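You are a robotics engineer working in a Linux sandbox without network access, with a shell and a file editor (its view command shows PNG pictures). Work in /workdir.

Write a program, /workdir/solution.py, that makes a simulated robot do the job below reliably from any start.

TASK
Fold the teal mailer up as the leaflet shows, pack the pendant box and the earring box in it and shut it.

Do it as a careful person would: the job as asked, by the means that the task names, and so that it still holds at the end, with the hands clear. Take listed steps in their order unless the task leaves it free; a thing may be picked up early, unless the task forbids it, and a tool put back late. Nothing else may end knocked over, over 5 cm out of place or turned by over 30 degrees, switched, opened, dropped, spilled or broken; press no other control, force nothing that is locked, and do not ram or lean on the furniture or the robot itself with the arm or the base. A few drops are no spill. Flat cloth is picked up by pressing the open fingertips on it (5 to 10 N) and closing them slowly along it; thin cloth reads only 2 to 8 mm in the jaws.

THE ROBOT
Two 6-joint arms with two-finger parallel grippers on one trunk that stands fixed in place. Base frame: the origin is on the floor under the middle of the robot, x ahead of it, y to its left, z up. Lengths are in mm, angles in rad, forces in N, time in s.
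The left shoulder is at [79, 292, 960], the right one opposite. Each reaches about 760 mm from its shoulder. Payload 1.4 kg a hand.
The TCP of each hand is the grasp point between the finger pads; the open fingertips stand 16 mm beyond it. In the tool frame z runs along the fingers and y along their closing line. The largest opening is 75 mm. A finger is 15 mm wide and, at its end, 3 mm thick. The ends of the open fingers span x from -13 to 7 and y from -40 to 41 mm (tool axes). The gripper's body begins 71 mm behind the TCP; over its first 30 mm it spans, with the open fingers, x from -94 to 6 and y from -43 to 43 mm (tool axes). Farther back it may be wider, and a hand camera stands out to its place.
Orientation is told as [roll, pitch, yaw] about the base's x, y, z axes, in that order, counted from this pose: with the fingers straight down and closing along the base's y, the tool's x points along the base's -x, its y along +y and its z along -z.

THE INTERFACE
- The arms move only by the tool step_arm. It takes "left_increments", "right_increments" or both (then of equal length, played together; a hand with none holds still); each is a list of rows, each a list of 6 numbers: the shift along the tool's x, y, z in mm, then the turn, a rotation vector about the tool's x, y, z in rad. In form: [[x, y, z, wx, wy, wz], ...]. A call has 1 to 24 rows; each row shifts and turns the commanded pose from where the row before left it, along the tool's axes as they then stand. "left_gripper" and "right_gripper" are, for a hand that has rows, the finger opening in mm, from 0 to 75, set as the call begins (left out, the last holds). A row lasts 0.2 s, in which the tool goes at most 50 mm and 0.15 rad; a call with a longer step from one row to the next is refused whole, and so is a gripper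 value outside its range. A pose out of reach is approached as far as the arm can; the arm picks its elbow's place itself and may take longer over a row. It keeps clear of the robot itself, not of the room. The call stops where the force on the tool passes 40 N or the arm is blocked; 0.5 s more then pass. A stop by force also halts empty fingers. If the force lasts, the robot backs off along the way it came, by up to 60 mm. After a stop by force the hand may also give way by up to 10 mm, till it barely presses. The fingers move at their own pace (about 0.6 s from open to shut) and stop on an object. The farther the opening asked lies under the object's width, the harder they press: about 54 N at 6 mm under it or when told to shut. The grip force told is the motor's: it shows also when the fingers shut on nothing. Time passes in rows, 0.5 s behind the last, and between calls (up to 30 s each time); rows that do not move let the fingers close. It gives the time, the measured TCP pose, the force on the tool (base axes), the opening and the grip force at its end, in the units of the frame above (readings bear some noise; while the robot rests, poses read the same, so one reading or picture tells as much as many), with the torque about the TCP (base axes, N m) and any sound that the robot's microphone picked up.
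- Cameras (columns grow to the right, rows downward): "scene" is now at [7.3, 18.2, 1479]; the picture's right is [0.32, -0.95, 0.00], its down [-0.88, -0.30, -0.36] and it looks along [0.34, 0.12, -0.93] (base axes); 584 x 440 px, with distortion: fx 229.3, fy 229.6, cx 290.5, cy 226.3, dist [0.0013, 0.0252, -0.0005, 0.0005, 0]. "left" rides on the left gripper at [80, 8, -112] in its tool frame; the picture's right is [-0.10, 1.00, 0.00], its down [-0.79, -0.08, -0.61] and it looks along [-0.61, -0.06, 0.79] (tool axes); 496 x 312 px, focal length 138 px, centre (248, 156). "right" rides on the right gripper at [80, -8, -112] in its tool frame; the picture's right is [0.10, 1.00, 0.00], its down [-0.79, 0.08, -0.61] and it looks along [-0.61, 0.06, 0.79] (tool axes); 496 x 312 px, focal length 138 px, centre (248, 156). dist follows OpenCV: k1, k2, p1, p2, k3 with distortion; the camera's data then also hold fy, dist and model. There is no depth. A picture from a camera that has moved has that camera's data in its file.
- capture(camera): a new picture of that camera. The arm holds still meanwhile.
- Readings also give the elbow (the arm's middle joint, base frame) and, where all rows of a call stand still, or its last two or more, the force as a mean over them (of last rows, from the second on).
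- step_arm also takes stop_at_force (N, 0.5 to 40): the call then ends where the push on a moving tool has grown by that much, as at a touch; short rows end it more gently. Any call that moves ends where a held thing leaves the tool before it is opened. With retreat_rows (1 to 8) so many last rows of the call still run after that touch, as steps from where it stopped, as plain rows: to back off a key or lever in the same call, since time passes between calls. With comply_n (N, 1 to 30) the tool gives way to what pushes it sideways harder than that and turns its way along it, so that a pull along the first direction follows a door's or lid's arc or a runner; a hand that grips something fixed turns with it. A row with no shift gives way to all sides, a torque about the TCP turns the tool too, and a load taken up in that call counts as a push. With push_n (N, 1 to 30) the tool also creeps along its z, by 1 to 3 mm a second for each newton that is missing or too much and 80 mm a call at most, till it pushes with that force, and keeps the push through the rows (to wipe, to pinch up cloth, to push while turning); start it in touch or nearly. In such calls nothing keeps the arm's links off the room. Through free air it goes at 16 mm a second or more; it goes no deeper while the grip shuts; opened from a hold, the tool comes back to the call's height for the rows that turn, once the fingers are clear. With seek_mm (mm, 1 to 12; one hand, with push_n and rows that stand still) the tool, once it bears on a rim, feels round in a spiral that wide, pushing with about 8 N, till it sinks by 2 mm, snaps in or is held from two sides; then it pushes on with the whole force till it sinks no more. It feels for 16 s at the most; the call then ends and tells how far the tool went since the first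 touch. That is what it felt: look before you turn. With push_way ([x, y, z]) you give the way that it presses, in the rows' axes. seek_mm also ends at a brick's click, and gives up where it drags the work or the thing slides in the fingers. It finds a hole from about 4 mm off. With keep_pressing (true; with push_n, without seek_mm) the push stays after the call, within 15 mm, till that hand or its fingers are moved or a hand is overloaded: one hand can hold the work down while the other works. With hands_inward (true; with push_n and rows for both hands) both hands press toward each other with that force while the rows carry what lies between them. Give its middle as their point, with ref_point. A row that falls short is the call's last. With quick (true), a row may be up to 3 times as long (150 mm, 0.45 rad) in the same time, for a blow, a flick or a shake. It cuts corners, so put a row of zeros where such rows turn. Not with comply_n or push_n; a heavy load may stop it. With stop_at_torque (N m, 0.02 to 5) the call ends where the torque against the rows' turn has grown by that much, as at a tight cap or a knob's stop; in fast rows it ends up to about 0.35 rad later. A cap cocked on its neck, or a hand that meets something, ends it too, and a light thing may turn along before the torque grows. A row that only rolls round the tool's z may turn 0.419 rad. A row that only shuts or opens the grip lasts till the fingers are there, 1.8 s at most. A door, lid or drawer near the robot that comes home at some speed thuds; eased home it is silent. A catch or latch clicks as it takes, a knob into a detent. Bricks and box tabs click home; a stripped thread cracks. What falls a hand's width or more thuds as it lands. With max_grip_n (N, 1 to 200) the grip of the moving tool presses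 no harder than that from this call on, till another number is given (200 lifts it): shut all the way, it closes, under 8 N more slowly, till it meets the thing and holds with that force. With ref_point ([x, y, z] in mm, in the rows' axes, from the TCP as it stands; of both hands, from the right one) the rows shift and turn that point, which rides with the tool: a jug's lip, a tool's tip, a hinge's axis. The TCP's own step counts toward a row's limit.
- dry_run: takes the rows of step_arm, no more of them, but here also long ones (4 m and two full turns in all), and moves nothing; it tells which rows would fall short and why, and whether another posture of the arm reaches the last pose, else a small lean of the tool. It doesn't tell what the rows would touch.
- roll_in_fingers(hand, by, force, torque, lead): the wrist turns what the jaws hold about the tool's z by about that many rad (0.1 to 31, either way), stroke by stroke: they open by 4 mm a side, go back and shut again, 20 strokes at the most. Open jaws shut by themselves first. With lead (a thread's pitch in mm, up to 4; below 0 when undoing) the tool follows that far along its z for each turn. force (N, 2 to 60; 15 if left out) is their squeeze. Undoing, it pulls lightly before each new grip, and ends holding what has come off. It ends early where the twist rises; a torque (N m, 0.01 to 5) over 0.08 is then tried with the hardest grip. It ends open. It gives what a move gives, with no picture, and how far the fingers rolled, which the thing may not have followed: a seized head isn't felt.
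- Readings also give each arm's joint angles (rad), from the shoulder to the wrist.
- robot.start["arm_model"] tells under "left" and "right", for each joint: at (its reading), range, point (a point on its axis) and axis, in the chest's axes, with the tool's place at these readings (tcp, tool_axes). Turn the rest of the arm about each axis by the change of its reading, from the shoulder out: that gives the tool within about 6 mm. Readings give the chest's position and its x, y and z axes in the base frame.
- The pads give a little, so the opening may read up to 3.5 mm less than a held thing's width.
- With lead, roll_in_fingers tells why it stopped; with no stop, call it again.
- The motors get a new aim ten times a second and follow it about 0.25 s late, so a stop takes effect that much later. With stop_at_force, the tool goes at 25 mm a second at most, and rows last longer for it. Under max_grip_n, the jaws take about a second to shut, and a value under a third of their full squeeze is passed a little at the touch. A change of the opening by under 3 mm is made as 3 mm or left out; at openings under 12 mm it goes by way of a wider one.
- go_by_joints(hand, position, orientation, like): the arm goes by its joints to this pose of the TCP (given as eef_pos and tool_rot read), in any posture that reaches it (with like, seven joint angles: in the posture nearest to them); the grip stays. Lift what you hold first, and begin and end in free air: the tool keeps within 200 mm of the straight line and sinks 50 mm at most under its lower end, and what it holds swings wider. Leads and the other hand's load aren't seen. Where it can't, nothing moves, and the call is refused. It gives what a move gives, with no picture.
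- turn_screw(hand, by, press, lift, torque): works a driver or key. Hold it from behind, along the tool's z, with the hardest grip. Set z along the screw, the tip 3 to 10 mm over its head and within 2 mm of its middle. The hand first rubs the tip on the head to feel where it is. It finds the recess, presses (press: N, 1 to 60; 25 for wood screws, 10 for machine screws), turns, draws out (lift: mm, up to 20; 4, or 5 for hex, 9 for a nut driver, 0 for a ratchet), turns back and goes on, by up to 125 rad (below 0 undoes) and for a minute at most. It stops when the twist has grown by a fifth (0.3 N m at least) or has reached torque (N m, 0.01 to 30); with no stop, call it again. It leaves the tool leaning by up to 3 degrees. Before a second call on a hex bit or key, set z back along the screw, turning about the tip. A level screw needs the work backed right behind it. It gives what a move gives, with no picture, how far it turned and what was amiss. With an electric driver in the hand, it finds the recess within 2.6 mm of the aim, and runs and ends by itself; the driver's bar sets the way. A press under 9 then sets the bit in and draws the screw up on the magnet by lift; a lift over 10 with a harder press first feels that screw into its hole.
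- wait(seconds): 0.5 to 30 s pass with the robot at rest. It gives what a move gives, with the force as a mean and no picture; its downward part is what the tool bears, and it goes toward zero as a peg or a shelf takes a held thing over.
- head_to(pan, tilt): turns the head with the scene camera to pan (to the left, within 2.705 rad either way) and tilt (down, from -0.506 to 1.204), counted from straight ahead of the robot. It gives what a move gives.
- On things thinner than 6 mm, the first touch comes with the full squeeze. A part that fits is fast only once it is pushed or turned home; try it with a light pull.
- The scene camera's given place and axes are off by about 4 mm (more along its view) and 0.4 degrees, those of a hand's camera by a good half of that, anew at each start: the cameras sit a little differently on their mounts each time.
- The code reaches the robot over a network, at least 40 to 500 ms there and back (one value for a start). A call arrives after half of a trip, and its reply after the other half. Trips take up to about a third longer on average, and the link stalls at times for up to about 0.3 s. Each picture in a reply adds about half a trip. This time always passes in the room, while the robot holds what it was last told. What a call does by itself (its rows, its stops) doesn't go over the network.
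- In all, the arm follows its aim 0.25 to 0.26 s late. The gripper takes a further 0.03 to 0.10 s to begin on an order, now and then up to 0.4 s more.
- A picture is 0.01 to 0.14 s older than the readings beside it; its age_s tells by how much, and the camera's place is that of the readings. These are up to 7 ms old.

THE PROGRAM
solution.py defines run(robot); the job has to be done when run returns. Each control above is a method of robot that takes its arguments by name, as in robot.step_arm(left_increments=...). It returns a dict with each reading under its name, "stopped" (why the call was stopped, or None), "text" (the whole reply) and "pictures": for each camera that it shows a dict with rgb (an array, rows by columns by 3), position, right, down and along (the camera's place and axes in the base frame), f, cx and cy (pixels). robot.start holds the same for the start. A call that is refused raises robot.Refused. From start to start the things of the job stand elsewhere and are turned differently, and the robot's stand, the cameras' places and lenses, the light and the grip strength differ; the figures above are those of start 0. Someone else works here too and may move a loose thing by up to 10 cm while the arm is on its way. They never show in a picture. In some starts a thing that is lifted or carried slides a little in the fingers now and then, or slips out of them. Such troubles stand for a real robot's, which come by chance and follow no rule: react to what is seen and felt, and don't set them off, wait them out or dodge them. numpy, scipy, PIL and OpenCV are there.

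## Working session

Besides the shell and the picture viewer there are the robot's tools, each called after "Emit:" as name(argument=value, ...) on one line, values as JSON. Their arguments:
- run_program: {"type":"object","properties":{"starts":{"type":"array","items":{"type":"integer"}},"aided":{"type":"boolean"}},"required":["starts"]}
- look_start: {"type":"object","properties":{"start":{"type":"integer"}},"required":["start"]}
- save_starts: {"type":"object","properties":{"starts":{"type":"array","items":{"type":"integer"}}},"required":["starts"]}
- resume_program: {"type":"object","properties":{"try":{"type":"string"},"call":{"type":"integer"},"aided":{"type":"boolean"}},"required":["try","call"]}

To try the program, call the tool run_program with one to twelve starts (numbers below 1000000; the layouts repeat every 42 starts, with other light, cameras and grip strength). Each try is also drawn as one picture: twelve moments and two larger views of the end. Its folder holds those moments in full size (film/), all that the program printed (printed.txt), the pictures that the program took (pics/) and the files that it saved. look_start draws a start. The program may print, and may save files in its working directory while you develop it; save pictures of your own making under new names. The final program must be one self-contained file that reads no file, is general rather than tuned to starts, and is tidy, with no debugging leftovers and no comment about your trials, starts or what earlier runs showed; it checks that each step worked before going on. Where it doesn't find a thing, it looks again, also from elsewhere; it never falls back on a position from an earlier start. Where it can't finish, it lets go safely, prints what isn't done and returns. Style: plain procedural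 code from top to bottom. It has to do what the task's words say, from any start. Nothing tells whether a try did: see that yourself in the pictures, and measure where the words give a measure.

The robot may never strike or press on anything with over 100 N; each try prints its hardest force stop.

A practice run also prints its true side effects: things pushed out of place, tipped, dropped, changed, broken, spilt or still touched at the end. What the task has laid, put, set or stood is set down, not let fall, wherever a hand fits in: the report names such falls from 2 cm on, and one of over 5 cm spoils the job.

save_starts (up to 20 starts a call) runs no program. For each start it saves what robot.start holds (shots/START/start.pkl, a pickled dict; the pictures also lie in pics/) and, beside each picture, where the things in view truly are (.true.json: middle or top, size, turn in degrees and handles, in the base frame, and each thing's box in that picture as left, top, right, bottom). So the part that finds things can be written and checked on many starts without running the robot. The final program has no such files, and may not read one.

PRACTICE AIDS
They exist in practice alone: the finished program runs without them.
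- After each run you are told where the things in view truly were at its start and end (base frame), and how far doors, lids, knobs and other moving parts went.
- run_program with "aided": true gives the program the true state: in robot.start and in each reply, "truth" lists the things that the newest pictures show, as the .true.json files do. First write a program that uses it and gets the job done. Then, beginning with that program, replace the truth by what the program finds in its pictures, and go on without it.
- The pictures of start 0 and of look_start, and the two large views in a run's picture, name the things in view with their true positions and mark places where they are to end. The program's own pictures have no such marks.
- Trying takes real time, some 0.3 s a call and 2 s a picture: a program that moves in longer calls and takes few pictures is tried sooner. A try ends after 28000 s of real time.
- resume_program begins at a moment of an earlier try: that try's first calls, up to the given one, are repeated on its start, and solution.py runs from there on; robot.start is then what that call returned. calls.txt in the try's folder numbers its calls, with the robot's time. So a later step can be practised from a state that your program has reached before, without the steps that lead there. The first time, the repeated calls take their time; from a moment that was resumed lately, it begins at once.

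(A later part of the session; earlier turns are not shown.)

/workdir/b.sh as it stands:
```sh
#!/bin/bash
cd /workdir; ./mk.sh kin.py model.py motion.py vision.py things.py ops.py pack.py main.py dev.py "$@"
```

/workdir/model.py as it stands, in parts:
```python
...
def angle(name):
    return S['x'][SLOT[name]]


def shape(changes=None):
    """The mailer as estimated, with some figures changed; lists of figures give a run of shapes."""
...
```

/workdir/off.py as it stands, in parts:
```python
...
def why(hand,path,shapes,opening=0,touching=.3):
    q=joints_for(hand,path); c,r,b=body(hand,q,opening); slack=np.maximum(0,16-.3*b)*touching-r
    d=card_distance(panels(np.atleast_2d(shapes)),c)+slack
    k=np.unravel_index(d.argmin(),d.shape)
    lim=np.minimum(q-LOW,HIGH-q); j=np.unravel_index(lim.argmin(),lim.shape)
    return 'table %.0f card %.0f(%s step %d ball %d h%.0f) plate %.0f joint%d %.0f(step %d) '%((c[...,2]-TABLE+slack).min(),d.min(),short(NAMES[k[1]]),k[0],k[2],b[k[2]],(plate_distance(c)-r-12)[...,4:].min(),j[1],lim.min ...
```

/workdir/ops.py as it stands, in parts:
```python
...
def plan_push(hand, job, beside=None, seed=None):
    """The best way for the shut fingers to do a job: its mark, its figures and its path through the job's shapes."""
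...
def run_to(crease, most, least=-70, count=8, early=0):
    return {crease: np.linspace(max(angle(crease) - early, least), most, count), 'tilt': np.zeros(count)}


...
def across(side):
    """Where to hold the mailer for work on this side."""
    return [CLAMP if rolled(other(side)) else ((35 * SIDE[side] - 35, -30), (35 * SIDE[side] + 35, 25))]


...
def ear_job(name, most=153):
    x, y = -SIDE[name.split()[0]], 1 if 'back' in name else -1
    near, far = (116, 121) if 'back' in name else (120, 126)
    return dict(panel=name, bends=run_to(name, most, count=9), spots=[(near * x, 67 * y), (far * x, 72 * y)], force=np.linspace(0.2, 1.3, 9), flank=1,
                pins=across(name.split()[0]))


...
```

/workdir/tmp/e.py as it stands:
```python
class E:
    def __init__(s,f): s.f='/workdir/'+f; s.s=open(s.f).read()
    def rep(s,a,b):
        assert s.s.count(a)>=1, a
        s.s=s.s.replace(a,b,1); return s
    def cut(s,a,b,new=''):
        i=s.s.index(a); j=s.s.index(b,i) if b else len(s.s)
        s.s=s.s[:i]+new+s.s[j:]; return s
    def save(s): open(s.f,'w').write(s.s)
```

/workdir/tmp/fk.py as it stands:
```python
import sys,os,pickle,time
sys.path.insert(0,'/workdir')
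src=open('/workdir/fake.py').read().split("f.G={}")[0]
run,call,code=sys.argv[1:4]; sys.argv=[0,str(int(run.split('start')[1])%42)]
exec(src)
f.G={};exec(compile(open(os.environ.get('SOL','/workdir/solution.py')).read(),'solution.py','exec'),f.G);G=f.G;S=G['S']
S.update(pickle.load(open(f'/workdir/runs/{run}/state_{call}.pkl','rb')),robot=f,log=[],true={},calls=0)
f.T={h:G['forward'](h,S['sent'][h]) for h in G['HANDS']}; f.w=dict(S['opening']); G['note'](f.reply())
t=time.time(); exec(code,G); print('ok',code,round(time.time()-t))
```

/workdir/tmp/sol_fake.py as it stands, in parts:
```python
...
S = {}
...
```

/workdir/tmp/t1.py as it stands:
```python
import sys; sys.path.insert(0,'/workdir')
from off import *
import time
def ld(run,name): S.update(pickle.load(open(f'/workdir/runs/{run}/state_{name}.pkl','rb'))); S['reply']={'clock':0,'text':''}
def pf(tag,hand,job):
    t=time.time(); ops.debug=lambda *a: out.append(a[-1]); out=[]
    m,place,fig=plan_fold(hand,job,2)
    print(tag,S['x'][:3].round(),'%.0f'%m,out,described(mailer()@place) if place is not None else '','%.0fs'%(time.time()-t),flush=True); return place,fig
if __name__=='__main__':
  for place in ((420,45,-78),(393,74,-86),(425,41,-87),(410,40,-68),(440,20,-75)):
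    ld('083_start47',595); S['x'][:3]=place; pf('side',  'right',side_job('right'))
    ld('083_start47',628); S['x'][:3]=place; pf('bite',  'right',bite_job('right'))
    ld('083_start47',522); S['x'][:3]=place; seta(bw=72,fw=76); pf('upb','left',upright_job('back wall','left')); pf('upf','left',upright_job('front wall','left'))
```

```bash
cd /workdir && ps aux --sort=-%cpu | head -4 | cut -c1-150; grep -h "plan right right back ear" runs/085*/out.txt | cut -c1-90 | head -24; diff old/model_085.py model.py; grep -n "def why" -A25 off.py; grep -n "def ear_job" -A6 old/ops_085.py
```

```text
USER       PID %CPU %MEM    VSZ   RSS TTY      STAT START   TIME COMMAND
root     15031  0.8  0.0      0     0 ?        I    06:17   3:34 [kdamond.0]
root         1  0.3  0.3  69256 16104 ?        S<Ll Dec27   4:12 /process_api --firecracker-init --addr 0.0.0.0:2024 --max-ws-buffer-size 32768 --bloc
 861.9 plan right right back ear work 1 pin 12
 861.9 plan right right back ear work 3 pin 13
 694.0 plan right right back ear work -6 pin 13
 694.0 plan right right back ear work -8 pin 9
 694.0 plan right right back ear work -8 pin 9
 694.0 plan right right back ear work -8 pin -0
 694.0 plan right right back ear work -7 pin 14
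 694.0 plan right right back ear work -34 pin 12
 694.0 plan right right back ear work -6 pin 11
 694.0 plan right right back ear work -12 pin 6
 694.0 plan right right back ear work -9 pin 14
 694.0 plan right right back ear work -5 pin 14
 694.0 plan right right back ear work -0 pin 13
 694.0 plan right right back ear work -27 pin 9
 769.0 plan right right back ear work 2 pin 8
1060.4 plan right right back ear work 15 pin 10
 829.0 plan right right back ear work -16 pin 0
 829.0 plan right right back ear work -11 pin 14
 829.0 plan right right back ear work -10 pin 8
 829.0 plan right right back ear work -8 pin -24
 829.0 plan right right back ear work -5 pin -26
 829.0 plan right right back ear work -37 pin 1
 829.0 plan right right back ear work -2 pin 13
 829.0 plan right right back ear work -21 pin -31
139,140c139
<     [3, -35, 0, 35, 38], [4, 0, 0, 0, 34], [4, 0, 0, 35, 32]])
< WRIST = 8  # the ball of the wrist's motor, whose housing has corners
---
>     [3, -35, 0, 35, 38], [4, 0, 0, 0, 34], [4, 0, 0, 35, 32], *[[3, -66, y, z, 25] for y in (-16, 16) for z in (58, 90)]])
182d180
<     radii[WRIST] += 15
16:def why(hand,path,shapes,opening=0,touching=.3):
17-    q=joints_for(hand,path); c,r,b=body(hand,q,opening); slack=np.maximum(0,16-.3*b)*touching-r
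18-    d=card_distance(panels(np.atleast_2d(shapes)),c)+slack
19-    k=np.unravel_index(d.argmin(),d.shape)
20-    lim=np.minimum(q-LOW,HIGH-q); j=np.unravel_index(lim.argmin(),lim.shape)
21-    return 'table %.0f card %.0f(%s step %d ball %d h%.0f) plate %.0f joint%d %.0f(step %d) '%((c[...,2]-TABLE+slack).min(),d.min(),short(NAMES[k[1]]),k[0],k[2],b[k[2]],(plate_distance(c)-r-12)[...,4:].min(),j[1],lim.min(),j[0])+' '.join('%s %.0f'%(n,(box_distance(c,*t)+slack).min()) for n,t in S['things'].items() if n in('board','leaflet'))
688:def ear_job(name, most=153):
689-    x, y = -SIDE[name.split()[0]], 1 if 'back' in name else -1
690-    return dict(panel=name, bends=run_to(name, most, count=9), spots=[(122 * x, 64 * y), (128 * x, 69 * y)], force=1.0, flank=1,
691-                pins=across(name.split()[0]))
692-
693-
694-def side_job(side):
```

```bash
cd /workdir && sed -n 75,206p model.py
```

```text
    """Frames of all panels: x outward from the crease, y along it, z the way it folds."""
    x = np.asarray(x)
    lift, tilt, roll = np.moveaxis(x[..., 19:22], -1, 0)
    frames = [mailer(x) @ shift(0, 51.5, CARD + lift) @ turn(0, -tilt) @ turn(1, roll) @ shift(0, -51.5)]
    for i in range(1, len(NAMES)):
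        frames.append(frames[PARENT[i]] @ inv(FLAT[PARENT[i]]) @ FLAT[i] @ turn(1, -x[..., 2 + i]))
    return np.stack(frames, -3)


def panel(name, x=None):
    return panels(shape() if x is None else x)[..., INDEX[name], :, :]


def depth_in(name, points):
    """How far points of a panel's plane lie inside its outline."""
    return -(points[..., :2] @ BORDER[INDEX[name], :, :2].T + BORDER[INDEX[name], :, 2]).max(-1)


def inland(points):
    """How far points lie inside the table's front edge."""
    return points[..., :2] @ S['edge'][:2] - S['edge'][2]


RIM = [np.vstack([np.linspace(a, b, int(np.linalg.norm(b - a) / 18) + 1, endpoint=False) for a, b in zip(outline, np.roll(outline, -1, 0))])
       for outline in OUTLINE]


def box_distance(points, frame, half):
    d = np.abs(apply(inv(frame), points.reshape(-1, 3))) - half
    return (np.linalg.norm(np.maximum(d, 0), axis=1) + np.minimum(d.max(1), 0)).reshape(points.shape[:-1])


def plate_distance(points):
    return np.hypot(np.maximum(points[..., 0] - 172, 0), np.maximum(np.abs(points[..., 2] - 865) - 42, 0))


def card_points(frames):
    return np.concatenate([apply(frames[..., i, :, :], np.c_[rim, 0 * rim[:, 0]]) for i, rim in enumerate(RIM)], -2)


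def card_room(shapes):
    """Free room round the mailer in each of these shapes; its base has to stay on the table."""
    points = card_points(panels(shapes))
    free = np.minimum(plate_distance(points).min(-1), inland(points[..., :len(RIM[0]), :]).min(-1))
    for frame, half in S['things'].values():
        gaps = box_distance(points, frame, half)
        free = np.minimum(free, gaps.min(-1) + np.clip(gaps, -2, 0).sum(-1))
    return free


def card_distance(frames, points):
    """Distance of points (..., K, n, 3) from each panel of the K shapes: (..., K, panel, n)."""
    local = apply(inv(frames).astype(np.float32), points[..., None, :, :]).astype(np.float32)
    outside = (local[..., :2] @ np.swapaxes(BORDER[..., :2], 1, 2).astype(np.float32) + BORDER[:, None, :, 2].astype(np.float32)).max(-1)
    return np.hypot(np.maximum(outside, 0), local[..., 2]) - CARD


# ---------------------------------------------------------------- shapes of the robot
# Hand poses below are those of the fingertips' end, with the tool's axes.

TIP = 16.0
ARM_BALLS = np.array([
    [1, 0, 0, 264, 50], [2, 0, 0, 60, 40], [2, -18, 0, 118, 36], [2, -40, 0, 182, 38], [2, -60, 0, 245, 42],
    [2, -60, 16, 250, 42], [2, -60, -16, 250, 42], [3, 0, 0, 74, 34], [3, -38, 0, 74, 40], [3, 20, 0, 74, 40],
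    [3, -35, 0, 35, 38], [4, 0, 0, 0, 34], [4, 0, 0, 35, 32], *[[3, -66, y, z, 25] for y in (-16, 16) for z in (58, 90)]])


def hand_balls(opening):
    """Balls (x, y, z, radius) that fill the hand."""
    balls = []
    for h, width, count in ((1.5, 12, 3), (7, 17, 3), (13, 22, 3), (20, 28, 3), (28, 34, 3), (38, 41, 3), (50, 50, 3), (62, 60, 3), (74, 80, 4)):
        r = 1.25 + 0.115 * h
        for x in np.linspace(6 - r, 6 - width + r, count):
            balls += [(x, s * (opening / 2 + r), -h, r) for s in (-1, 1)]
    balls += [(x, y, -98, 15) for x in (-8, -32, -56, -80) for y in (-29, 0, 29)]
    return np.array(balls + [(-44, 0, -130, 32), (10, 0, -135, 12), (45, 0, -138, 12), (92, 0, -132, 24)])


def calibrated(hand, q, x=None):
    """True link frames for joint readings q."""
    c = (S['x'] if x is None else x)[..., ARM[hand]:]
    return shift(*c[..., 6:9].T)[..., None, :, :] @ links(hand, q + c[..., :6] + c[..., 15:21])


def tip_pose(hand, q):
    return calibrated(hand, q)[..., 5, :, :] @ shift(0, 0, TIP)


def joints_for(hand, T):
    c = S['x'][ARM[hand]:]
    return inverse(hand, shift(*-c[6:9]) @ T @ shift(0, 0, -TIP)) - c[:6] - c[15:21]


def body(hand, q, opening, frames=calibrated):
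    """Centres (..., n, 3) and radii of the balls of arm and hand, and how far each lies behind the fingertips."""
    F = frames(hand, q)
    G = F[..., ARM_BALLS[:, 0], :, :]
    arm = (G[..., :3, :3] @ ARM_BALLS[:, 1:4, None])[..., 0] + G[..., :3, 3]
    balls = np.vstack([hand_balls(opening), *S['load'].get(hand, [])])
    centres = np.concatenate([arm, apply(F[..., 5, :, :] @ shift(0, 0, TIP), balls[:, :3])], -2)
    return centres, np.r_[ARM_BALLS[:, 4], balls[:, 3]], np.r_[np.full(len(ARM_BALLS), 200), -balls[:, 2]]


def room(hand, q, opening, shapes=None, touching=()):
    """Least free room (mm) along joint paths (..., K, 6); the fingertips may be nearer to the panels that they are to touch."""
    centres, radii, behind = body(hand, q, opening)
    near = np.maximum(0, 16 - 0.3 * behind) * bool(touching)
    slack = 0.3 * near - radii
    free = centres[..., 2] - TABLE + near - radii
    frames = panels(np.atleast_2d(shape() if shapes is None else shapes))
    free = np.minimum(free, (card_distance(frames, centres) + 0.7 * np.outer([name in touching for name in NAMES], near)).min(-2) + slack)
    for frame, half in S['things'].values():
        free = np.minimum(free, box_distance(centres, frame, half) + slack)
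    free = np.minimum(free, np.where(np.arange(len(radii)) > 3, plate_distance(centres) - radii - 12, 99))
    limits = 2.5 * np.minimum(q - LOW, HIGH - q).min(-1)
    return np.minimum(free.min(-1), limits).min(-1)


def arm_gap(hand, q, other_q):
    """Free room between the two arms, less a margin for the robot's own guard."""
    def coarse(hand, q):
        centres, radii, behind = body(hand, q, S['opening'][hand], links)
        keep = (behind > 70) | (np.arange(len(behind)) % 5 == 0)
        return centres[..., keep, :], radii[keep]

    (a, ra), (b, rb) = coarse(hand, q), coarse(other(hand), other_q)
    d = (a * a).sum(-1)[..., :, None] + (b * b).sum(-1)[..., None, :] - 2 * a @ np.swapaxes(b, -1, -2)
    return (np.sqrt(np.maximum(d, 0)) - ra[:, None] - rb).min((-1, -2)) - 25


def other(hand):
    return 'left' if hand == 'right' else 'right'
```

```bash
cd /workdir/tmp && export OMP_NUM_THREADS=1 OPENBLAS_NUM_THREADS=1 && cat > t11.py <<'E'
from t1 import *
def stages(d): return [(int(l.split()[2]),' '.join(l.split()[3:])) for l in open(d+'/out.txt') if ' == ' in l]
ops.debug=lambda *a:None
r='085_start'+sys.argv[1]; st=stages('/workdir/runs/'+r)
ld(r,[n for n,s in st if 'right back ear' in s][0]); S['hold']={}
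print(r,S['x'][:3].round(),[round(angle(n)) for n in ('back wall','right back ear','right lid wing','lid')],[round(v) for v in S['things']['board'][0][:2,3]] if 'board' in S['things'] else '')
for sp in ([(122,64),(128,69)],[(116,67),(121,72)],[(118,64),(126,71)]):
    job=ear_job('right back ear')|dict(spots=sp); t=time.time()
    m,f,p=plan_push('right',job); print(sp,'%.0f'%m,f[10:].round(),why('right',p,shape(job['bends']))[:110],'%.1fs'%(time.time()-t),flush=True)
for pl in ((420,45,-78),(420,45,-66),(420,45,-90),(395,45,-78),(445,45,-78),(420,10,-78),(420,80,-78)):
    S['x'][:3]=pl; job=ear_job('right back ear'); m,f,p=plan_push('right',job); print(pl,'%.0f'%m,why('right',p,shape(job['bends']))[:110],flush=True)
E
(timeout 100 python3 t11.py 126 > a0.txt 2>&1 & timeout 100 python3 t11.py 127 > a1.txt 2>&1; wait); cat a0.txt a1.txt
```

```text
085_start126 [393.  69. -79.] [70, -13, -2, -1] [588, -180]
[(122, 64), (128, 69)] 0 [127.  69.] table 11 card 2(rbe step 0 ball 42 h28) plate 112 joint2 20(step 0) leaflet 240 board 22 4.0s
[(116, 67), (121, 72)] -5 [121.  68.] table 9 card 2(rbe step 0 ball 42 h28) plate 88 joint2 15(step 0) leaflet 232 board 13 3.8s
[(118, 64), (126, 71)] 1 [126.  65.] table 8 card 2(rbe step 0 ball 36 h20) plate 91 joint2 20(step 0) leaflet 238 board 22 3.6s
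(420, 45, -78) -13 table 12 card 1(rbe step 2 ball 48 h38) plate 149 joint2 12(step 0) leaflet 236 board 13
(420, 45, -66) -32 table 8 card 0(rbe step 0 ball 54 h50) plate 138 joint2 11(step 0) leaflet 198 board 3
(420, 45, -90) -1 table 9 card 2(rbe step 0 ball 42 h28) plate 74 joint2 21(step 0) leaflet 266 board 12
(395, 45, -78) -8 table 9 card 2(rbe step 0 ball 48 h38) plate 100 joint5 11(step 8) leaflet 245 board 13
(445, 45, -78) -18 table 11 card 1(rbe step 0 ball 47 h38) plate 199 joint2 11(step 0) leaflet 218 board 21
(420, 10, -78) -16 table 12 card 1(rbe step 2 ball 48 h38) plate 174 joint2 16(step 0) leaflet 260 board 3
(420, 80, -78) -9 table 9 card 1(rbe step 0 ball 48 h38) plate 139 joint2 16(step 0) leaflet 215 board 9
085_start127 [423.  42. -77.] [79, -28, -1, -2] [673, -146]
[(122, 64), (128, 69)] -13 [126.  69.] table 14 card 1(rbe step 0 ball 48 h38) plate 118 joint2 10(step 0) leaflet 344 board 20 3.9s
[(116, 67), (121, 72)] -21 [118.  71.] table 16 card 1(rbe step 1 ball 48 h38) plate 111 joint2 9(step 0) leaflet 336 board 22 3.8s
[(118, 64), (126, 71)] -11 [126.  70.] table 14 card 1(rbe step 0 ball 48 h38) plate 106 joint2 10(step 0) leaflet 345 board 20 3.7s
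(420, 45, -78) -18 table 13 card 1(rbe step 0 ball 47 h38) plate 122 joint5 9(step 8) leaflet 338 board 18
(420, 45, -66) -38 table 11 card -0(rbe step 0 ball 53 h50) plate 146 joint2 8(step 0) leaflet 293 board 22
(420, 45, -90) -3 table 16 card 2(rbe step 1 ball 42 h28) plate 87 joint2 16(step 0) leaflet 369 board 19
(395, 45, -78) -9 table 13 card 1(rbe step 0 ball 48 h38) plate 98 joint2 10(step 0) leaflet 358 board 17
(445, 45, -78) -25 table 15 card 1(rbe step 0 ball 53 h50) plate 150 joint2 12(step 0) leaflet 321 board 23
(420, 10, -78) -15 table 15 card 1(rbe step 0 ball 47 h38) plate 138 joint2 11(step 0) leaflet 366 board 21
(420, 80, -78) -24 table 12 card 1(rbe step 2 ball 48 h38) plate 104 joint2 11(step 0) leaflet 306 board 13
```

```bash
cd /workdir && sed -n 1,74p model.py | grep -n -i "ear" ; grep -n "right back ear" -A14 runs/085_start127/out.txt | cut -c1-210 | sed -n 1,60p
```

```text
18:    ear = [(90, 54), (137, 54), (137, 97.5), (112, 112), (90, 112)]
21:                ('front ear', 'front wall', (90, -83), [(x, -y) for x, y in ear[::-1]]),
22:                ('back ear', 'back wall', (90, 83), ear),
132: 694.0 == 429 fold the right back ear
133: 694.0 plan right right back ear work -6 pin 13
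134: 694.0 plan right right back ear work -8 pin 9
135: 694.0 plan right right back ear work -8 pin 9
136: 694.0 plan right right back ear work -8 pin -0
137: 694.0 plan right right back ear work -7 pin 14
138: 694.0 plan right right back ear work -34 pin 12
139: 694.0 plan right right back ear work -6 pin 11
140: 694.0 plan right right back ear work -12 pin 6
141: 694.0 plan right right back ear work -9 pin 14
142: 694.0 plan right right back ear work -5 pin 14
143: 694.0 plan right right back ear work -0 pin 13
144: 694.0 plan right right back ear work -27 pin 9
145- 694.0 slide [420.  45. -88.] [421.3  43.3 -82.7] -1.6 14.2 14.4
146- 741.3 pin right (132 -16 0|y164 l10>-10) [-3.6, -1.4, 8.1] dz -2.9 roll 1.0
147- 749.2   look 109/124  off [-4.8  2.7 -0.4] 
148- 757.1 pin left (-142 -20 -1|y157 l3>85) [-2.4, 1.8, 14.2] dz -3.8 roll 1.6
149- 758.4   look 175/218 at 430,40,741,-81 t0 off [-4.7  5.7 -0.1] 
150- 761.0   look 175/223 at 430,39,742,-87 t0  
151: 769.0 plan right right back ear work 2 pin 8
152- 793.4 pin left (-31 5 -0|y21 l29>-161) [2.4, -4.1, 13.2] dz -0.3 roll -0.7
153- 801.7 push right (116 86 9|y111 l59>-1) (113 24 22|y69 l60>-32) (58 35 19|y41 l54>-52)
154- 810.8    got (117 85 7|y111 l59>-1)(113 14 16|y69 l59>-30)(54 31 18|y42 l54>-51) [-4.0, -0.8, 2.8]
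155-         peek bw 36 rbe 124
156- 816.0   look 245/279 bw 54 rbe 65  
157: 816.0 == 492 fold the right back ear
158- 816.0 plan right back wall work -31 pin 14
159- 816.0 plan right back wall work -21 pin 14
160- 816.0 plan right back wall work -34 pin 14
161- 816.0 plan right back wall work -26 pin 14
162- 816.0 plan right back wall work -19 pin 13
163- 816.0 plan right back wall work -68 pin 13
164- 816.0 plan right back wall work -30 pin 13
165- 816.0 plan right back wall work -27 pin 13
166- 816.0 plan right back wall work -32 pin 14
167- 816.0 plan right back wall work -45 pin 13
168- 816.0 plan right back wall work -26 pin 14
169- 816.0 plan right back wall work -67 pin 13
170- 816.0 slide [420.  45. -78.] [423.2  44.4 -82.5] -1.4 14.4 14.7
171- 865.6 pin right (135 -14 2|y18 l6>27) [-3.2, -1.2, 9.9] dz -0.8 roll -0.8
--
177:While trying to fold the right back ear: the hands cannot get at the back wall.
178: 906.5 == 534 fold the right back ear
179- 906.5 plan right back wall work -34 pin 14
180- 906.5 plan right back wall work -11 pin 14
181- 906.5 plan right back wall work -45 pin 14
182- 906.5 plan right back wall work -53 pin 13
183- 906.5 plan right back wall work -43 pin 14
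184- 906.5 plan right back wall work -39 pin 13
185- 906.5 plan right back wall work -8 pin 14
186- 906.5 plan right back wall work -34 pin 13
187- 906.5 plan right back wall work -64 pin 14
188- 906.5 plan right back wall work -46 pin 13
189- 906.5 plan right back wall work -36 pin 14
190- 906.5 plan right back wall work -23 pin 13
191- 906.5 slide [395.  45. -78.] [410.3  45.6 -80.1] -1.7 14.1 14.7
192- 948.6 pin right (127 -16 3|y8 l13>11) [-3.3, -0.3, 9.2] dz -1.2 roll -0.4
--
199:While trying to fold the right back ear: the hands cannot get at the back wall.
200- 993.7   look 287/318  off [-2.9  5.4  0.4] 
```

```bash
cd /workdir/tmp && export OMP_NUM_THREADS=1 OPENBLAS_NUM_THREADS=1 && python3 - <<'E'
from e import E
E('ops.py').rep("""    near, far = (116, 121) if 'back' in name else (120, 126)
    return dict(panel=name, bends=run_to(name, most, count=9), spots=[(near * x, 67 * y), (far * x, 72 * y)], force=np.linspace(0.2, 1.3, 9), flank=1,
                pins=across(name.split()[0]))""","""    return dict(panel=name, bends=run_to(name, most, count=9), spots=[(119 * x, 66 * y), (125 * x, 71 * y)], force=np.linspace(0.2, 1.3, 9), flank=1,
                fair=-3, pins=across(name.split()[0]))""").save()
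E
cd .. && ./b.sh && cat dev.py | sed -n 1,133p | grep -n "LIMIT\|def " ; ls runs/085_start156/state* runs/085_start127/state* | tr '\n' ' ' | sed 's/runs\/085_start//g'; grep " == " runs/085_start156/out.txt | head -5;  grep " == " runs/085_start127/out.txt | tail -8
```

```text
5:def debug(*a): print('%6.1f' % S['reply']['clock'], *[round(x, 1) if isinstance(x, float) else x for x in a])
6:def described(T):
10:def short(n): return ''.join(w[0] for w in n.split())
11:def changes():
22:def report(loose):
35:def true_things():
45:def peek(hand, name, tell=True):
55:    def __init__(s, r): s.r = r
56:    def __getattr__(s, k):
59:        def call(**a):
71:def item_truth(name):
75:    def look(*loose, by=None, otherwise=None): pass
76:    def survey():
79:    def spotted(views, name, near, reach): return True
80:    def find_board(*a): pass
81:    def pictures(*a): return []
83:def begin(robot):
89:def checkpoint(name=''):
95:DEPTH, COUNT, LIMIT = [0], {}, 2050
96:def stage(what, done, step, tries, enough=None):
97:    def marked():
99:        if S['reply']['clock'] > LIMIT and 'clear' not in what: raise Unfinished('finish in time')
110:def resume(robot):
112:    def fits(entry):
126:def run(robot):
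127/state_0.pkl 127/state_1016.pkl 127/state_102.pkl 127/state_1097.pkl 127/state_1109.pkl 127/state_1178.pkl 127/state_120.pkl 127/state_138.pkl 127/state_156.pkl 127/state_173.pkl 127/state_205.pkl 127/state_228.pkl 127/state_255.pkl 127/state_27.pkl 127/state_291.pkl 127/state_307.pkl 127/state_342.pkl 127/state_368.pkl 127/state_384.pkl 127/state_400.pkl 127/state_429.pkl 127/state_492.pkl 127/state_534.pkl 127/state_578.pkl 127/state_637.pkl 127/state_653.pkl 127/state_66.pkl 127/state_672.pkl 127/state_737.pkl 127/state_828.pkl 127/state_83.pkl 127/state_885.pkl 127/state_944.pkl 156/state_0.pkl 156/state_114.pkl 156/state_132.pkl 156/state_150.pkl 156/state_168.pkl 156/state_185.pkl 156/state_262.pkl 156/state_27.pkl 156/state_291.pkl 156/state_325.pkl 156/state_369.pkl 156/state_379.pkl 156/state_389.pkl 156/state_399.pkl 156/state_409.pkl 156/state_419.pkl 156/state_429.pkl 156/state_439.pkl 156/state_449.pkl 156/state_459.pkl 156/state_469.pkl 156/state_479.pkl 156/state_489.pkl 156/state_63.pkl 156/state_97.pkl    0.0 == 0 find the mailer and the boxes
  60.8 == 27 slide the blank within reach
 110.6 == 63 slide the blank within reach
 153.1 == 97 slide the blank within reach
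 153.1 == 97 fold the right inner wall
1449.6 == 828 roll the left wall
1535.8 == 885 roll the left wall
1627.2 == 944 roll the left wall
1754.1 == 1016 roll the left wall
1905.7 == 1097 roll the left wall
1950.8 == 1109 roll the left wall
2070.6 == 1178 roll the left wall
2070.6 == 1178 take the hands clear
```

```bash
cd /workdir && export OMP_NUM_THREADS=1 OPENBLAS_NUM_THREADS=1 && grep " == " runs/085_start156/out.txt | sed -n 9,14p; (timeout 120 python3 -u tmp/fk.py 085_start156 325 "S['levered']=0; S['latched']=set(); print(angle('front wall'),angle('back wall'),S['x'][:3]); print(bring_to(TRAY_PLACE))" 2>&1 | tail -12 | cut -c1-200 > tmp/a0.txt &  timeout 120 python3 -u tmp/fk.py 085_start127 828 "S['levered']=0; S['latched']=set(); S['x'][SLOT['left outer wall']]=45; S['x'][SLOT['back wall']]=80; S['x'][SLOT['left lid wing']]=0;  G=globals(); G['look']=lambda *a,**k:None; roll_side('left')" 2>&1 | tail -32 | cut -c1-160 > tmp/a1.txt; wait); cat tmp/a0.txt tmp/a1.txt
```

```text
 266.8 == 168 fold the front wall
 292.4 == 185 fold the front wall
 430.9 == 262 fold the back wall
 510.4 == 291 fold the back wall
 563.0 == 325 fold the back wall
 632.5 == 369 flatten the left lid wing
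95.36604321063881 47.57089970273345 [308.9 144.6 -44.9]
   0.0 slide [357.1  91.7 -90.9] [273.1 191.6 -64.9] 11.1
  17.5 pin right (126 -1 6|y164 l18>-16) [0, 0, 0] dz 1.0 roll 0.0
  33.4 pin left (-63 10 7|y-31 l30>149) [0, 0, 0] dz 0.9 roll 0.0
False
ok S['levered']=0; S['latched']=set(); print(angle('front wall'),angle('back wall'),S['x'][:3]); print(bring_to(TRAY_PLACE)) 5
   0.0 plan left back wall work 9, same pin
   6.8 push left (-75 65 38|y104 l56>157) (-75 63 39|y83 l66>158) (-75 60 40|y107 l49>154)
  14.5    got (-75 77 39|y104 l56>157)(-75 63 39|y83 l66>158)(-75 60 40|y107 l49>154) [0, 0, 0]
  21.0 plan left back wall work 9, same pin
  23.3 push left (-42 69 61|y92 l77>165) (-42 65 63|y78 l70>163) (-42 55 64|y80 l65>160)
  29.4    got (-42 81 62|y92 l77>165)(-42 65 63|y78 l70>163)(-42 55 64|y80 l65>160) [0, 0, 0]
  34.5 plan left left inner wall work -4, same pin
  39.6 bite left [ 0.2 14.1 -1.1 -0.  37.2] [52.4 40.7 37.3 44.2 43.8 46.9 38.3 36.2 25.  10.5]
  55.5 squeezed 2.6 0 (-82 -1 14|y90 l14>-90) [0, 0, 0]
  58.2 seating 7 15 2.6 0 (-82 -1 14|y89 l16>-64) [0, 0, 0]
ok S['levered']=0; S['latched']=set(); S['x'][SLOT['left outer wall']]=45; S['x'][SLOT['back wall']]=80; S['x'][SLOT['left lid wing']]=0;  G=globals(); G['look'
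```

```bash
cd /workdir && export OMP_NUM_THREADS=1 OPENBLAS_NUM_THREADS=1 && (timeout 120 python3 -u tmp/fk.py 085_start156 369 "S['levered']=0; S['latched']=set(); G=globals(); G['look']=lambda *a,**k:None; print(angle('front wall'),angle('back wall'),S['x'][:3]); print(bring_to(TRAY_PLACE))" 2>&1 | tail -12 | cut -c1-200 > tmp/a0.txt &  timeout 120 python3 -u tmp/fk.py 085_start126 668 "S['levered']=0; S['latched']={'left','right'}; G=globals(); G['look']=lambda *a,**k:None; print(S['x'][:3]); print(slide(S['x'][:3]+[20,-20,5])); S['levered']=0" 2>&1 | tail -12 | cut -c1-160 > tmp/a1.txt; wait); cat tmp/a0.txt tmp/a1.txt; for f in kin model motion vision things ops pack main; do cp $f.py old/${f}_086.py; done
```

```text
80.0630538624354 92.83505291747305 [306.8 139.2 -42.4]
   0.0 slide [350.   99.4 -91.3] [274.2 187.8 -63.7] -17.8
   0.0 haul right -0.3
  12.8 clamp right (44 -59 43|y-176 l46>-9) [0, 0, 0] 2.6 0
False
ok S['levered']=0; S['latched']=set(); G=globals(); G['look']=lambda *a,**k:None; print(angle('front wall'),angle('back wall'),S['x'][:3]); print(bring_to(TRAY_PLACE)) 6
[406.1  84.1 -75.2]
   0.0 slide [426.1  64.1 -70.2] [416.1  74.1 -72.7] -99
   0.0 haul left 14.7
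  13.2 clamp left (-65 -52 34|y-0 l1>-89) [0, 0, 0] 2.6 0
True
ok S['levered']=0; S['latched']={'left','right'}; G=globals(); G['look']=lambda *a,**k:None; print(S['x'][:3]); print(slide(S['x'][:3]+[20,-20,5])); S['levered'
```

Emit:
run_program(starts=[169,193,195,198,200,172,177,181,187,192,201,206], aided=true)

```text
start 169: the program ran to its end; ended at 1637 s after 906 calls; force stops 0; side effects: none; picture: runs/086_start169/film.png
truly, at the start (base frame, mm): teal mailer middle [372.0, 20.0, 741.0], turned -30.0 degrees; pendant box middle [717.0, -149.0, 762.0], turned 91.0 degrees; teal mailer inside top [374.0, 24.0, 743.0], turned -30.0 degrees; earring box middle [627.0, -146.0, 761.0], turned 91.0 degrees; teal mailer left back ear middle [314.0, 147.0, 741.0], turned to 0.0 degrees (shut 90.0, open 0.0); teal mailer left outer wall middle [263.0, 83.0, 741.0], turned to -0.0 degrees (shut 90.0, open 0.0); teal mailer left wall top middle [233.0, 100.0, 741.0], turned to -0.0 degrees (shut 90.0, open 0.0); teal mailer back wall middle [413.0, 93.0, 741.0], turned to -0.0 degrees (shut 90.0, open 0.0); teal mailer left inner wall middle [203.0, 117.0, 741.0], turned to -0.0 degrees (shut 90.0, open 0.0); teal mailer left lid wing middle [362.0, 215.0, 741.0], turned to 0.0 degrees (shut 90.0, open 0.0); teal mailer left front ear middle [233.0, 6.0, 741.0], turned to -0.0 degrees (shut 90.0, open 0.0); teal mailer lid middle [453.0, 163.0, 741.0], turned to -0.0 degrees (shut 90.0, open 0.0); teal mailer front wall middle [330.0, -51.0, 741.0], turned to -0.0 degrees (shut 90.0, open 0.0); teal mailer right back ear middle [510.0, 35.0, 741.0], turned to 0.0 degrees (shut 90.0, open 0.0); teal mailer right outer wall middle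 [480.0, -42.0, 741.0], turned to -0.0 degrees (shut 90.0, open 0.0); teal mailer tuck flap middle [492.0, 231.0, 741.0], turned to -0.0 degrees (shut 90.0, open 0.0)
truly, at the end (base frame, mm): teal mailer middle [468.0, 47.0, 741.0], turned -79.0 degrees; teal mailer left wall top middle [451.0, 135.0, 805.0], turned to 81.4 degrees (shut 90.0, open 0.0); teal mailer left outer wall middle [450.0, 139.0, 773.0], turned to 89.6 degrees (shut 90.0, open 0.0); teal mailer left inner wall middle [452.0, 132.0, 775.0], turned to 97.9 degrees (shut 90.0, open 0.0); teal mailer lid middle [468.0, 47.0, 802.0], turned to 91.5 degrees (shut 90.0, open 0.0); teal mailer front wall middle [417.0, 37.0, 773.0], turned to 89.2 degrees (shut 90.0, open 0.0); teal mailer tuck flap middle [420.0, 37.0, 772.0], turned to 88.1 degrees (shut 90.0, open 0.0); mailer leaflet middle [627.0, 417.0, 873.0], turned -33.0 degrees; teal mailer right wall top middle [485.0, -42.0, 805.0], turned to 81.4 degrees (shut 90.0, open 0.0); teal mailer right outer wall middle [486.0, -45.0, 773.0], turned to 89.6 degrees (shut 90.0, open 0.0); teal mailer back wall middle [518.0, 56.0, 773.0], turned to 91.2 degrees (shut 90.0, open 0.0); teal mailer right inner wall middle [485.0, -38.0, 775.0], turned to 97.8 degrees (shut 90.0, open 0.0); teal mailer right lid wing middle [485.0, -33.0, 779.0], turned to 90.4 degrees (shut 90.0, open 0.0)
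truly, parts that move: teal mailer left back ear turns from 90 (shut) to 0 (open) degrees: 0 at the start, -37.2 to 152.9 on the way, 89.4 at the end; teal mailer left outer wall turns from 90 (shut) to 0 (open) degrees: -0 at the start, -0.2 to 90.5 on the way, 89.6 at the end; teal mailer left wall top turns from 90 (shut) to 0 (open) degrees: -0 at the start, -0 to 98.6 on the way, 81.4 at the end; teal mailer back wall turns from 90 (shut) to 0 (open) degrees: -0 at the start, -0.1 to 151 on the way, 91.2 at the end; teal mailer left inner wall turns from 90 (shut) to 0 (open) degrees: -0 at the start, -0 to 110.5 on the way, 97.9 at the end; teal mailer left lid wing turns from 90 (shut) to 0 (open) degrees: 0 at the start, -28.3 to 172 on the way, 95.8 at the end; teal mailer left front ear turns from 90 (shut) to 0 (open) degrees: -0 at the start, -76.9 to 146.1 on the way, 89.5 at the end; teal mailer lid turns from 90 (shut) to 0 (open) degrees: -0 at the start, -10.3 to 91.5 on the way, 91.5 at the end

start 193: the program ran to its end; ended at 1737 s after 1012 calls; force stops 0; side effects: none; picture: runs/086_start193/film.png
truly, at the start (base frame, mm): teal mailer middle [305.0, 92.0, 741.0], turned -75.0 degrees; pendant box middle [485.0, -141.0, 762.0], turned -91.0 degrees; teal mailer inside top [309.0, 93.0, 743.0], turned -75.0 degrees; earring box middle [575.0, -148.0, 761.0], turned -91.0 degrees; teal mailer back wall middle [385.0, 114.0, 741.0], turned to -0.0 degrees (shut 90.0, open 0.0); teal mailer left outer wall middle [271.0, 212.0, 741.0], turned to -0.0 degrees (shut 90.0, open 0.0); teal mailer front wall middle [225.0, 70.0, 741.0], turned to 0.0 degrees (shut 90.0, open 0.0); teal mailer left back ear middle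 [353.0, 222.0, 741.0], turned to 0.0 degrees (shut 90.0, open 0.0); teal mailer left front ear middle [196.0, 178.0, 741.0], turned to -0.0 degrees (shut 90.0, open 0.0); teal mailer left wall top middle [262.0, 246.0, 741.0], turned to -0.0 degrees (shut 90.0, open 0.0); teal mailer left inner wall middle [253.0, 278.0, 741.0], turned to -0.0 degrees (shut 90.0, open 0.0); teal mailer lid middle [463.0, 135.0, 741.0], turned to -0.0 degrees (shut 90.0, open 0.0); teal mailer right outer wall middle [338.0, -29.0, 741.0], turned to -0.0 degrees (shut 90.0, open 0.0); teal mailer left lid wing middle [435.0, 237.0, 741.0], turned to 0.0 degrees (shut 90.0, open 0.0); teal mailer right back ear middle [413.0, 5.0, 741.0], turned to 0.0 degrees (shut 90.0, open 0.0); teal mailer right front ear middle [256.0, -39.0, 741.0], turned to -0.0 degrees (shut 90.0, open 0.0)
truly, at the end (base frame, mm): teal mailer left wall top middle [382.0, 141.0, 804.0], turned to 93.8 degrees (shut 90.0, open 0.0); teal mailer left outer wall middle [381.0, 144.0, 773.0], turned to 89.6 degrees (shut 90.0, open 0.0); teal mailer left inner wall middle [382.0, 137.0, 773.0], turned to 85.5 degrees (shut 90.0, open 0.0); teal mailer lid middle [388.0, 51.0, 802.0], turned to 91.5 degrees (shut 90.0, open 0.0); mailer leaflet middle [600.0, 368.0, 873.0], turned -49.0 degrees; teal mailer front wall middle [336.0, 47.0, 773.0], turned to 89.2 degrees (shut 90.0, open 0.0); teal mailer tuck flap middle [339.0, 47.0, 772.0], turned to 88.1 degrees (shut 90.0, open 0.0); teal mailer right wall top middle [394.0, -39.0, 805.0], turned to 80.7 degrees (shut 90.0, open 0.0); teal mailer right outer wall middle [394.0, -43.0, 773.0], turned to 89.6 degrees (shut 90.0, open 0.0); teal mailer back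 wall middle [438.0, 54.0, 773.0], turned to 91.2 degrees (shut 90.0, open 0.0); teal mailer right lid wing middle [395.0, -32.0, 779.0], turned to 89.1 degrees (shut 90.0, open 0.0); order board middle [533.0, -144.0, 746.0], turned -94.0 degrees
truly, parts that move: teal mailer back wall turns from 90 (shut) to 0 (open) degrees: -0 at the start, -0.1 to 159.5 on the way, 91.2 at the end; teal mailer left outer wall turns from 90 (shut) to 0 (open) degrees: -0 at the start, -0.2 to 100 on the way, 89.6 at the end; teal mailer front wall turns from 90 (shut) to 0 (open) degrees: 0 at the start, 0 to 158.6 on the way, 89.2 at the end; teal mailer left back ear turns from 90 (shut) to 0 (open) degrees: 0 at the start, -68.5 to 146.3 on the way, 89.4 at the end; teal mailer left front ear turns from 90 (shut) to 0 (open) degrees: -0 at the start, -70.5 to 143.1 on the way, 89.4 at the end; teal mailer left wall top turns from 90 (shut) to 0 (open) degrees: -0 at the start, -0 to 99 on the way, 93.8 at the end; teal mailer left inner wall turns from 90 (shut) to 0 (open) degrees: -0 at the start, -0.4 to 110.2 on the way, 85.5 at the end; teal mailer lid turns from 90 (shut) to 0 (open) degrees: -0 at the start, -21.4 to 91.5 on the way, 91.5 at the end

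start 195: the program ran to its end; ended at 1741 s after 960 calls; force stops 2, the hardest at 55 N; side effects: none; picture: runs/086_start195/film.png
truly, at the start (base frame, mm): teal mailer middle [492.0, 124.0, 741.0], turned -7.0 degrees; pendant box middle [725.0, -145.0, 762.0], turned 7.0 degrees; teal mailer inside top [492.0, 128.0, 743.0], turned -7.0 degrees; earring box middle [719.0, -55.0, 761.0], turned 7.0 degrees; teal mailer left inner wall middle [299.0, 147.0, 741.0], turned to -0.0 degrees (shut 90.0, open 0.0); teal mailer left wall top middle [333.0, 143.0, 741.0], turned to -0.0 degrees (shut 90.0, open 0.0); teal mailer left outer wall middle [367.0, 139.0, 741.0], turned to -0.0 degrees (shut 90.0, open 0.0); teal mailer left back ear middle [389.0, 218.0, 741.0], turned to 0.0 degrees (shut 90.0, open 0.0); teal mailer left front ear middle [370.0, 56.0, 741.0], turned to -0.0 degrees (shut 90.0, open 0.0); teal mailer left lid wing middle [407.0, 300.0, 741.0], turned to 0.0 degrees (shut 90.0, open 0.0); teal mailer back wall middle [501.0, 207.0, 741.0], turned to -0.0 degrees (shut 90.0, open 0.0); teal mailer front wall middle [482.0, 42.0, 741.0], turned to 0.0 degrees (shut 90.0, open 0.0); teal mailer lid middle [511.0, 287.0, 741.0], turned to -0.0 degrees (shut 90.0, open 0.0); teal mailer tuck flap middle [520.0, 364.0, 741.0], turned to -0.0 degrees (shut 90.0, open 0.0); teal mailer right back ear middle [613.0, 192.0, 741.0], turned to 0.0 degrees (shut 90.0, open 0.0); teal mailer right outer wall middle [616.0, 109.0, 741.0], turned to -0.0 degrees (shut 90.0, open 0.0)
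truly, at the end (base frame, mm): teal mailer left wall top middle [445.0, 159.0, 805.0], turned to 83.3 degrees (shut 90.0, open 0.0); teal mailer left outer wall middle [445.0, 162.0, 773.0], turned to 89.6 degrees (shut 90.0, open 0.0); teal mailer left lid wing middle [448.0, 151.0, 779.0], turned to 90.8 degrees (shut 90.0, open 0.0); teal mailer lid middle [456.0, 70.0, 802.0], turned to 91.5 degrees (shut 90.0, open 0.0); teal mailer front wall middle [404.0, 63.0, 773.0], turned to 89.2 degrees (shut 90.0, open 0.0); teal mailer tuck flap middle [407.0, 64.0, 772.0], turned to 88.1 degrees (shut 90.0, open 0.0); teal mailer right wall top middle [466.0, -20.0, 805.0], turned to 83.0 degrees (shut 90.0, open 0.0); teal mailer right outer wall middle [467.0, -23.0, 773.0], turned to 89.6 degrees (shut 90.0, open 0.0); teal mailer right inner wall middle [466.0, -16.0, 775.0], turned to 96.3 degrees (shut 90.0, open 0.0)
truly, parts that move: teal mailer left inner wall turns from 90 (shut) to 0 (open) degrees: -0 at the start, -0.1 to 109.5 on the way, 96 at the end; teal mailer left wall top turns from 90 (shut) to 0 (open) degrees: -0 at the start, -0.1 to 99.3 on the way, 83.3 at the end; teal mailer left outer wall turns from 90 (shut) to 0 (open) degrees: -0 at the start, -0.2 to 90.4 on the way, 89.6 at the end; teal mailer left back ear turns from 90 (shut) to 0 (open) degrees: 0 at the start, -69.2 to 156.3 on the way, 89.4 at the end; teal mailer left front ear turns from 90 (shut) to 0 (open) degrees: -0 at the start, -68.4 to 149.9 on the way, 89.4 at the end; teal mailer left lid wing turns from 90 (shut) to 0 (open) degrees: 0 at the start, -27.9 to 164.1 on the way, 90.8 at the end; teal mailer back wall turns from 90 (shut) to 0 (open) degrees: -0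 at the start, -0 to 160 on the way, 91.2 at the end; teal mailer front wall turns from 90 (shut) to 0 (open) degrees: 0 at the start, 0 to 158.2 on the way, 89.2 at the end

start 198: the program ran to its end; ended at 1725 s after 927 calls; force stops 0; side effects: none; picture: runs/086_start198/film.png
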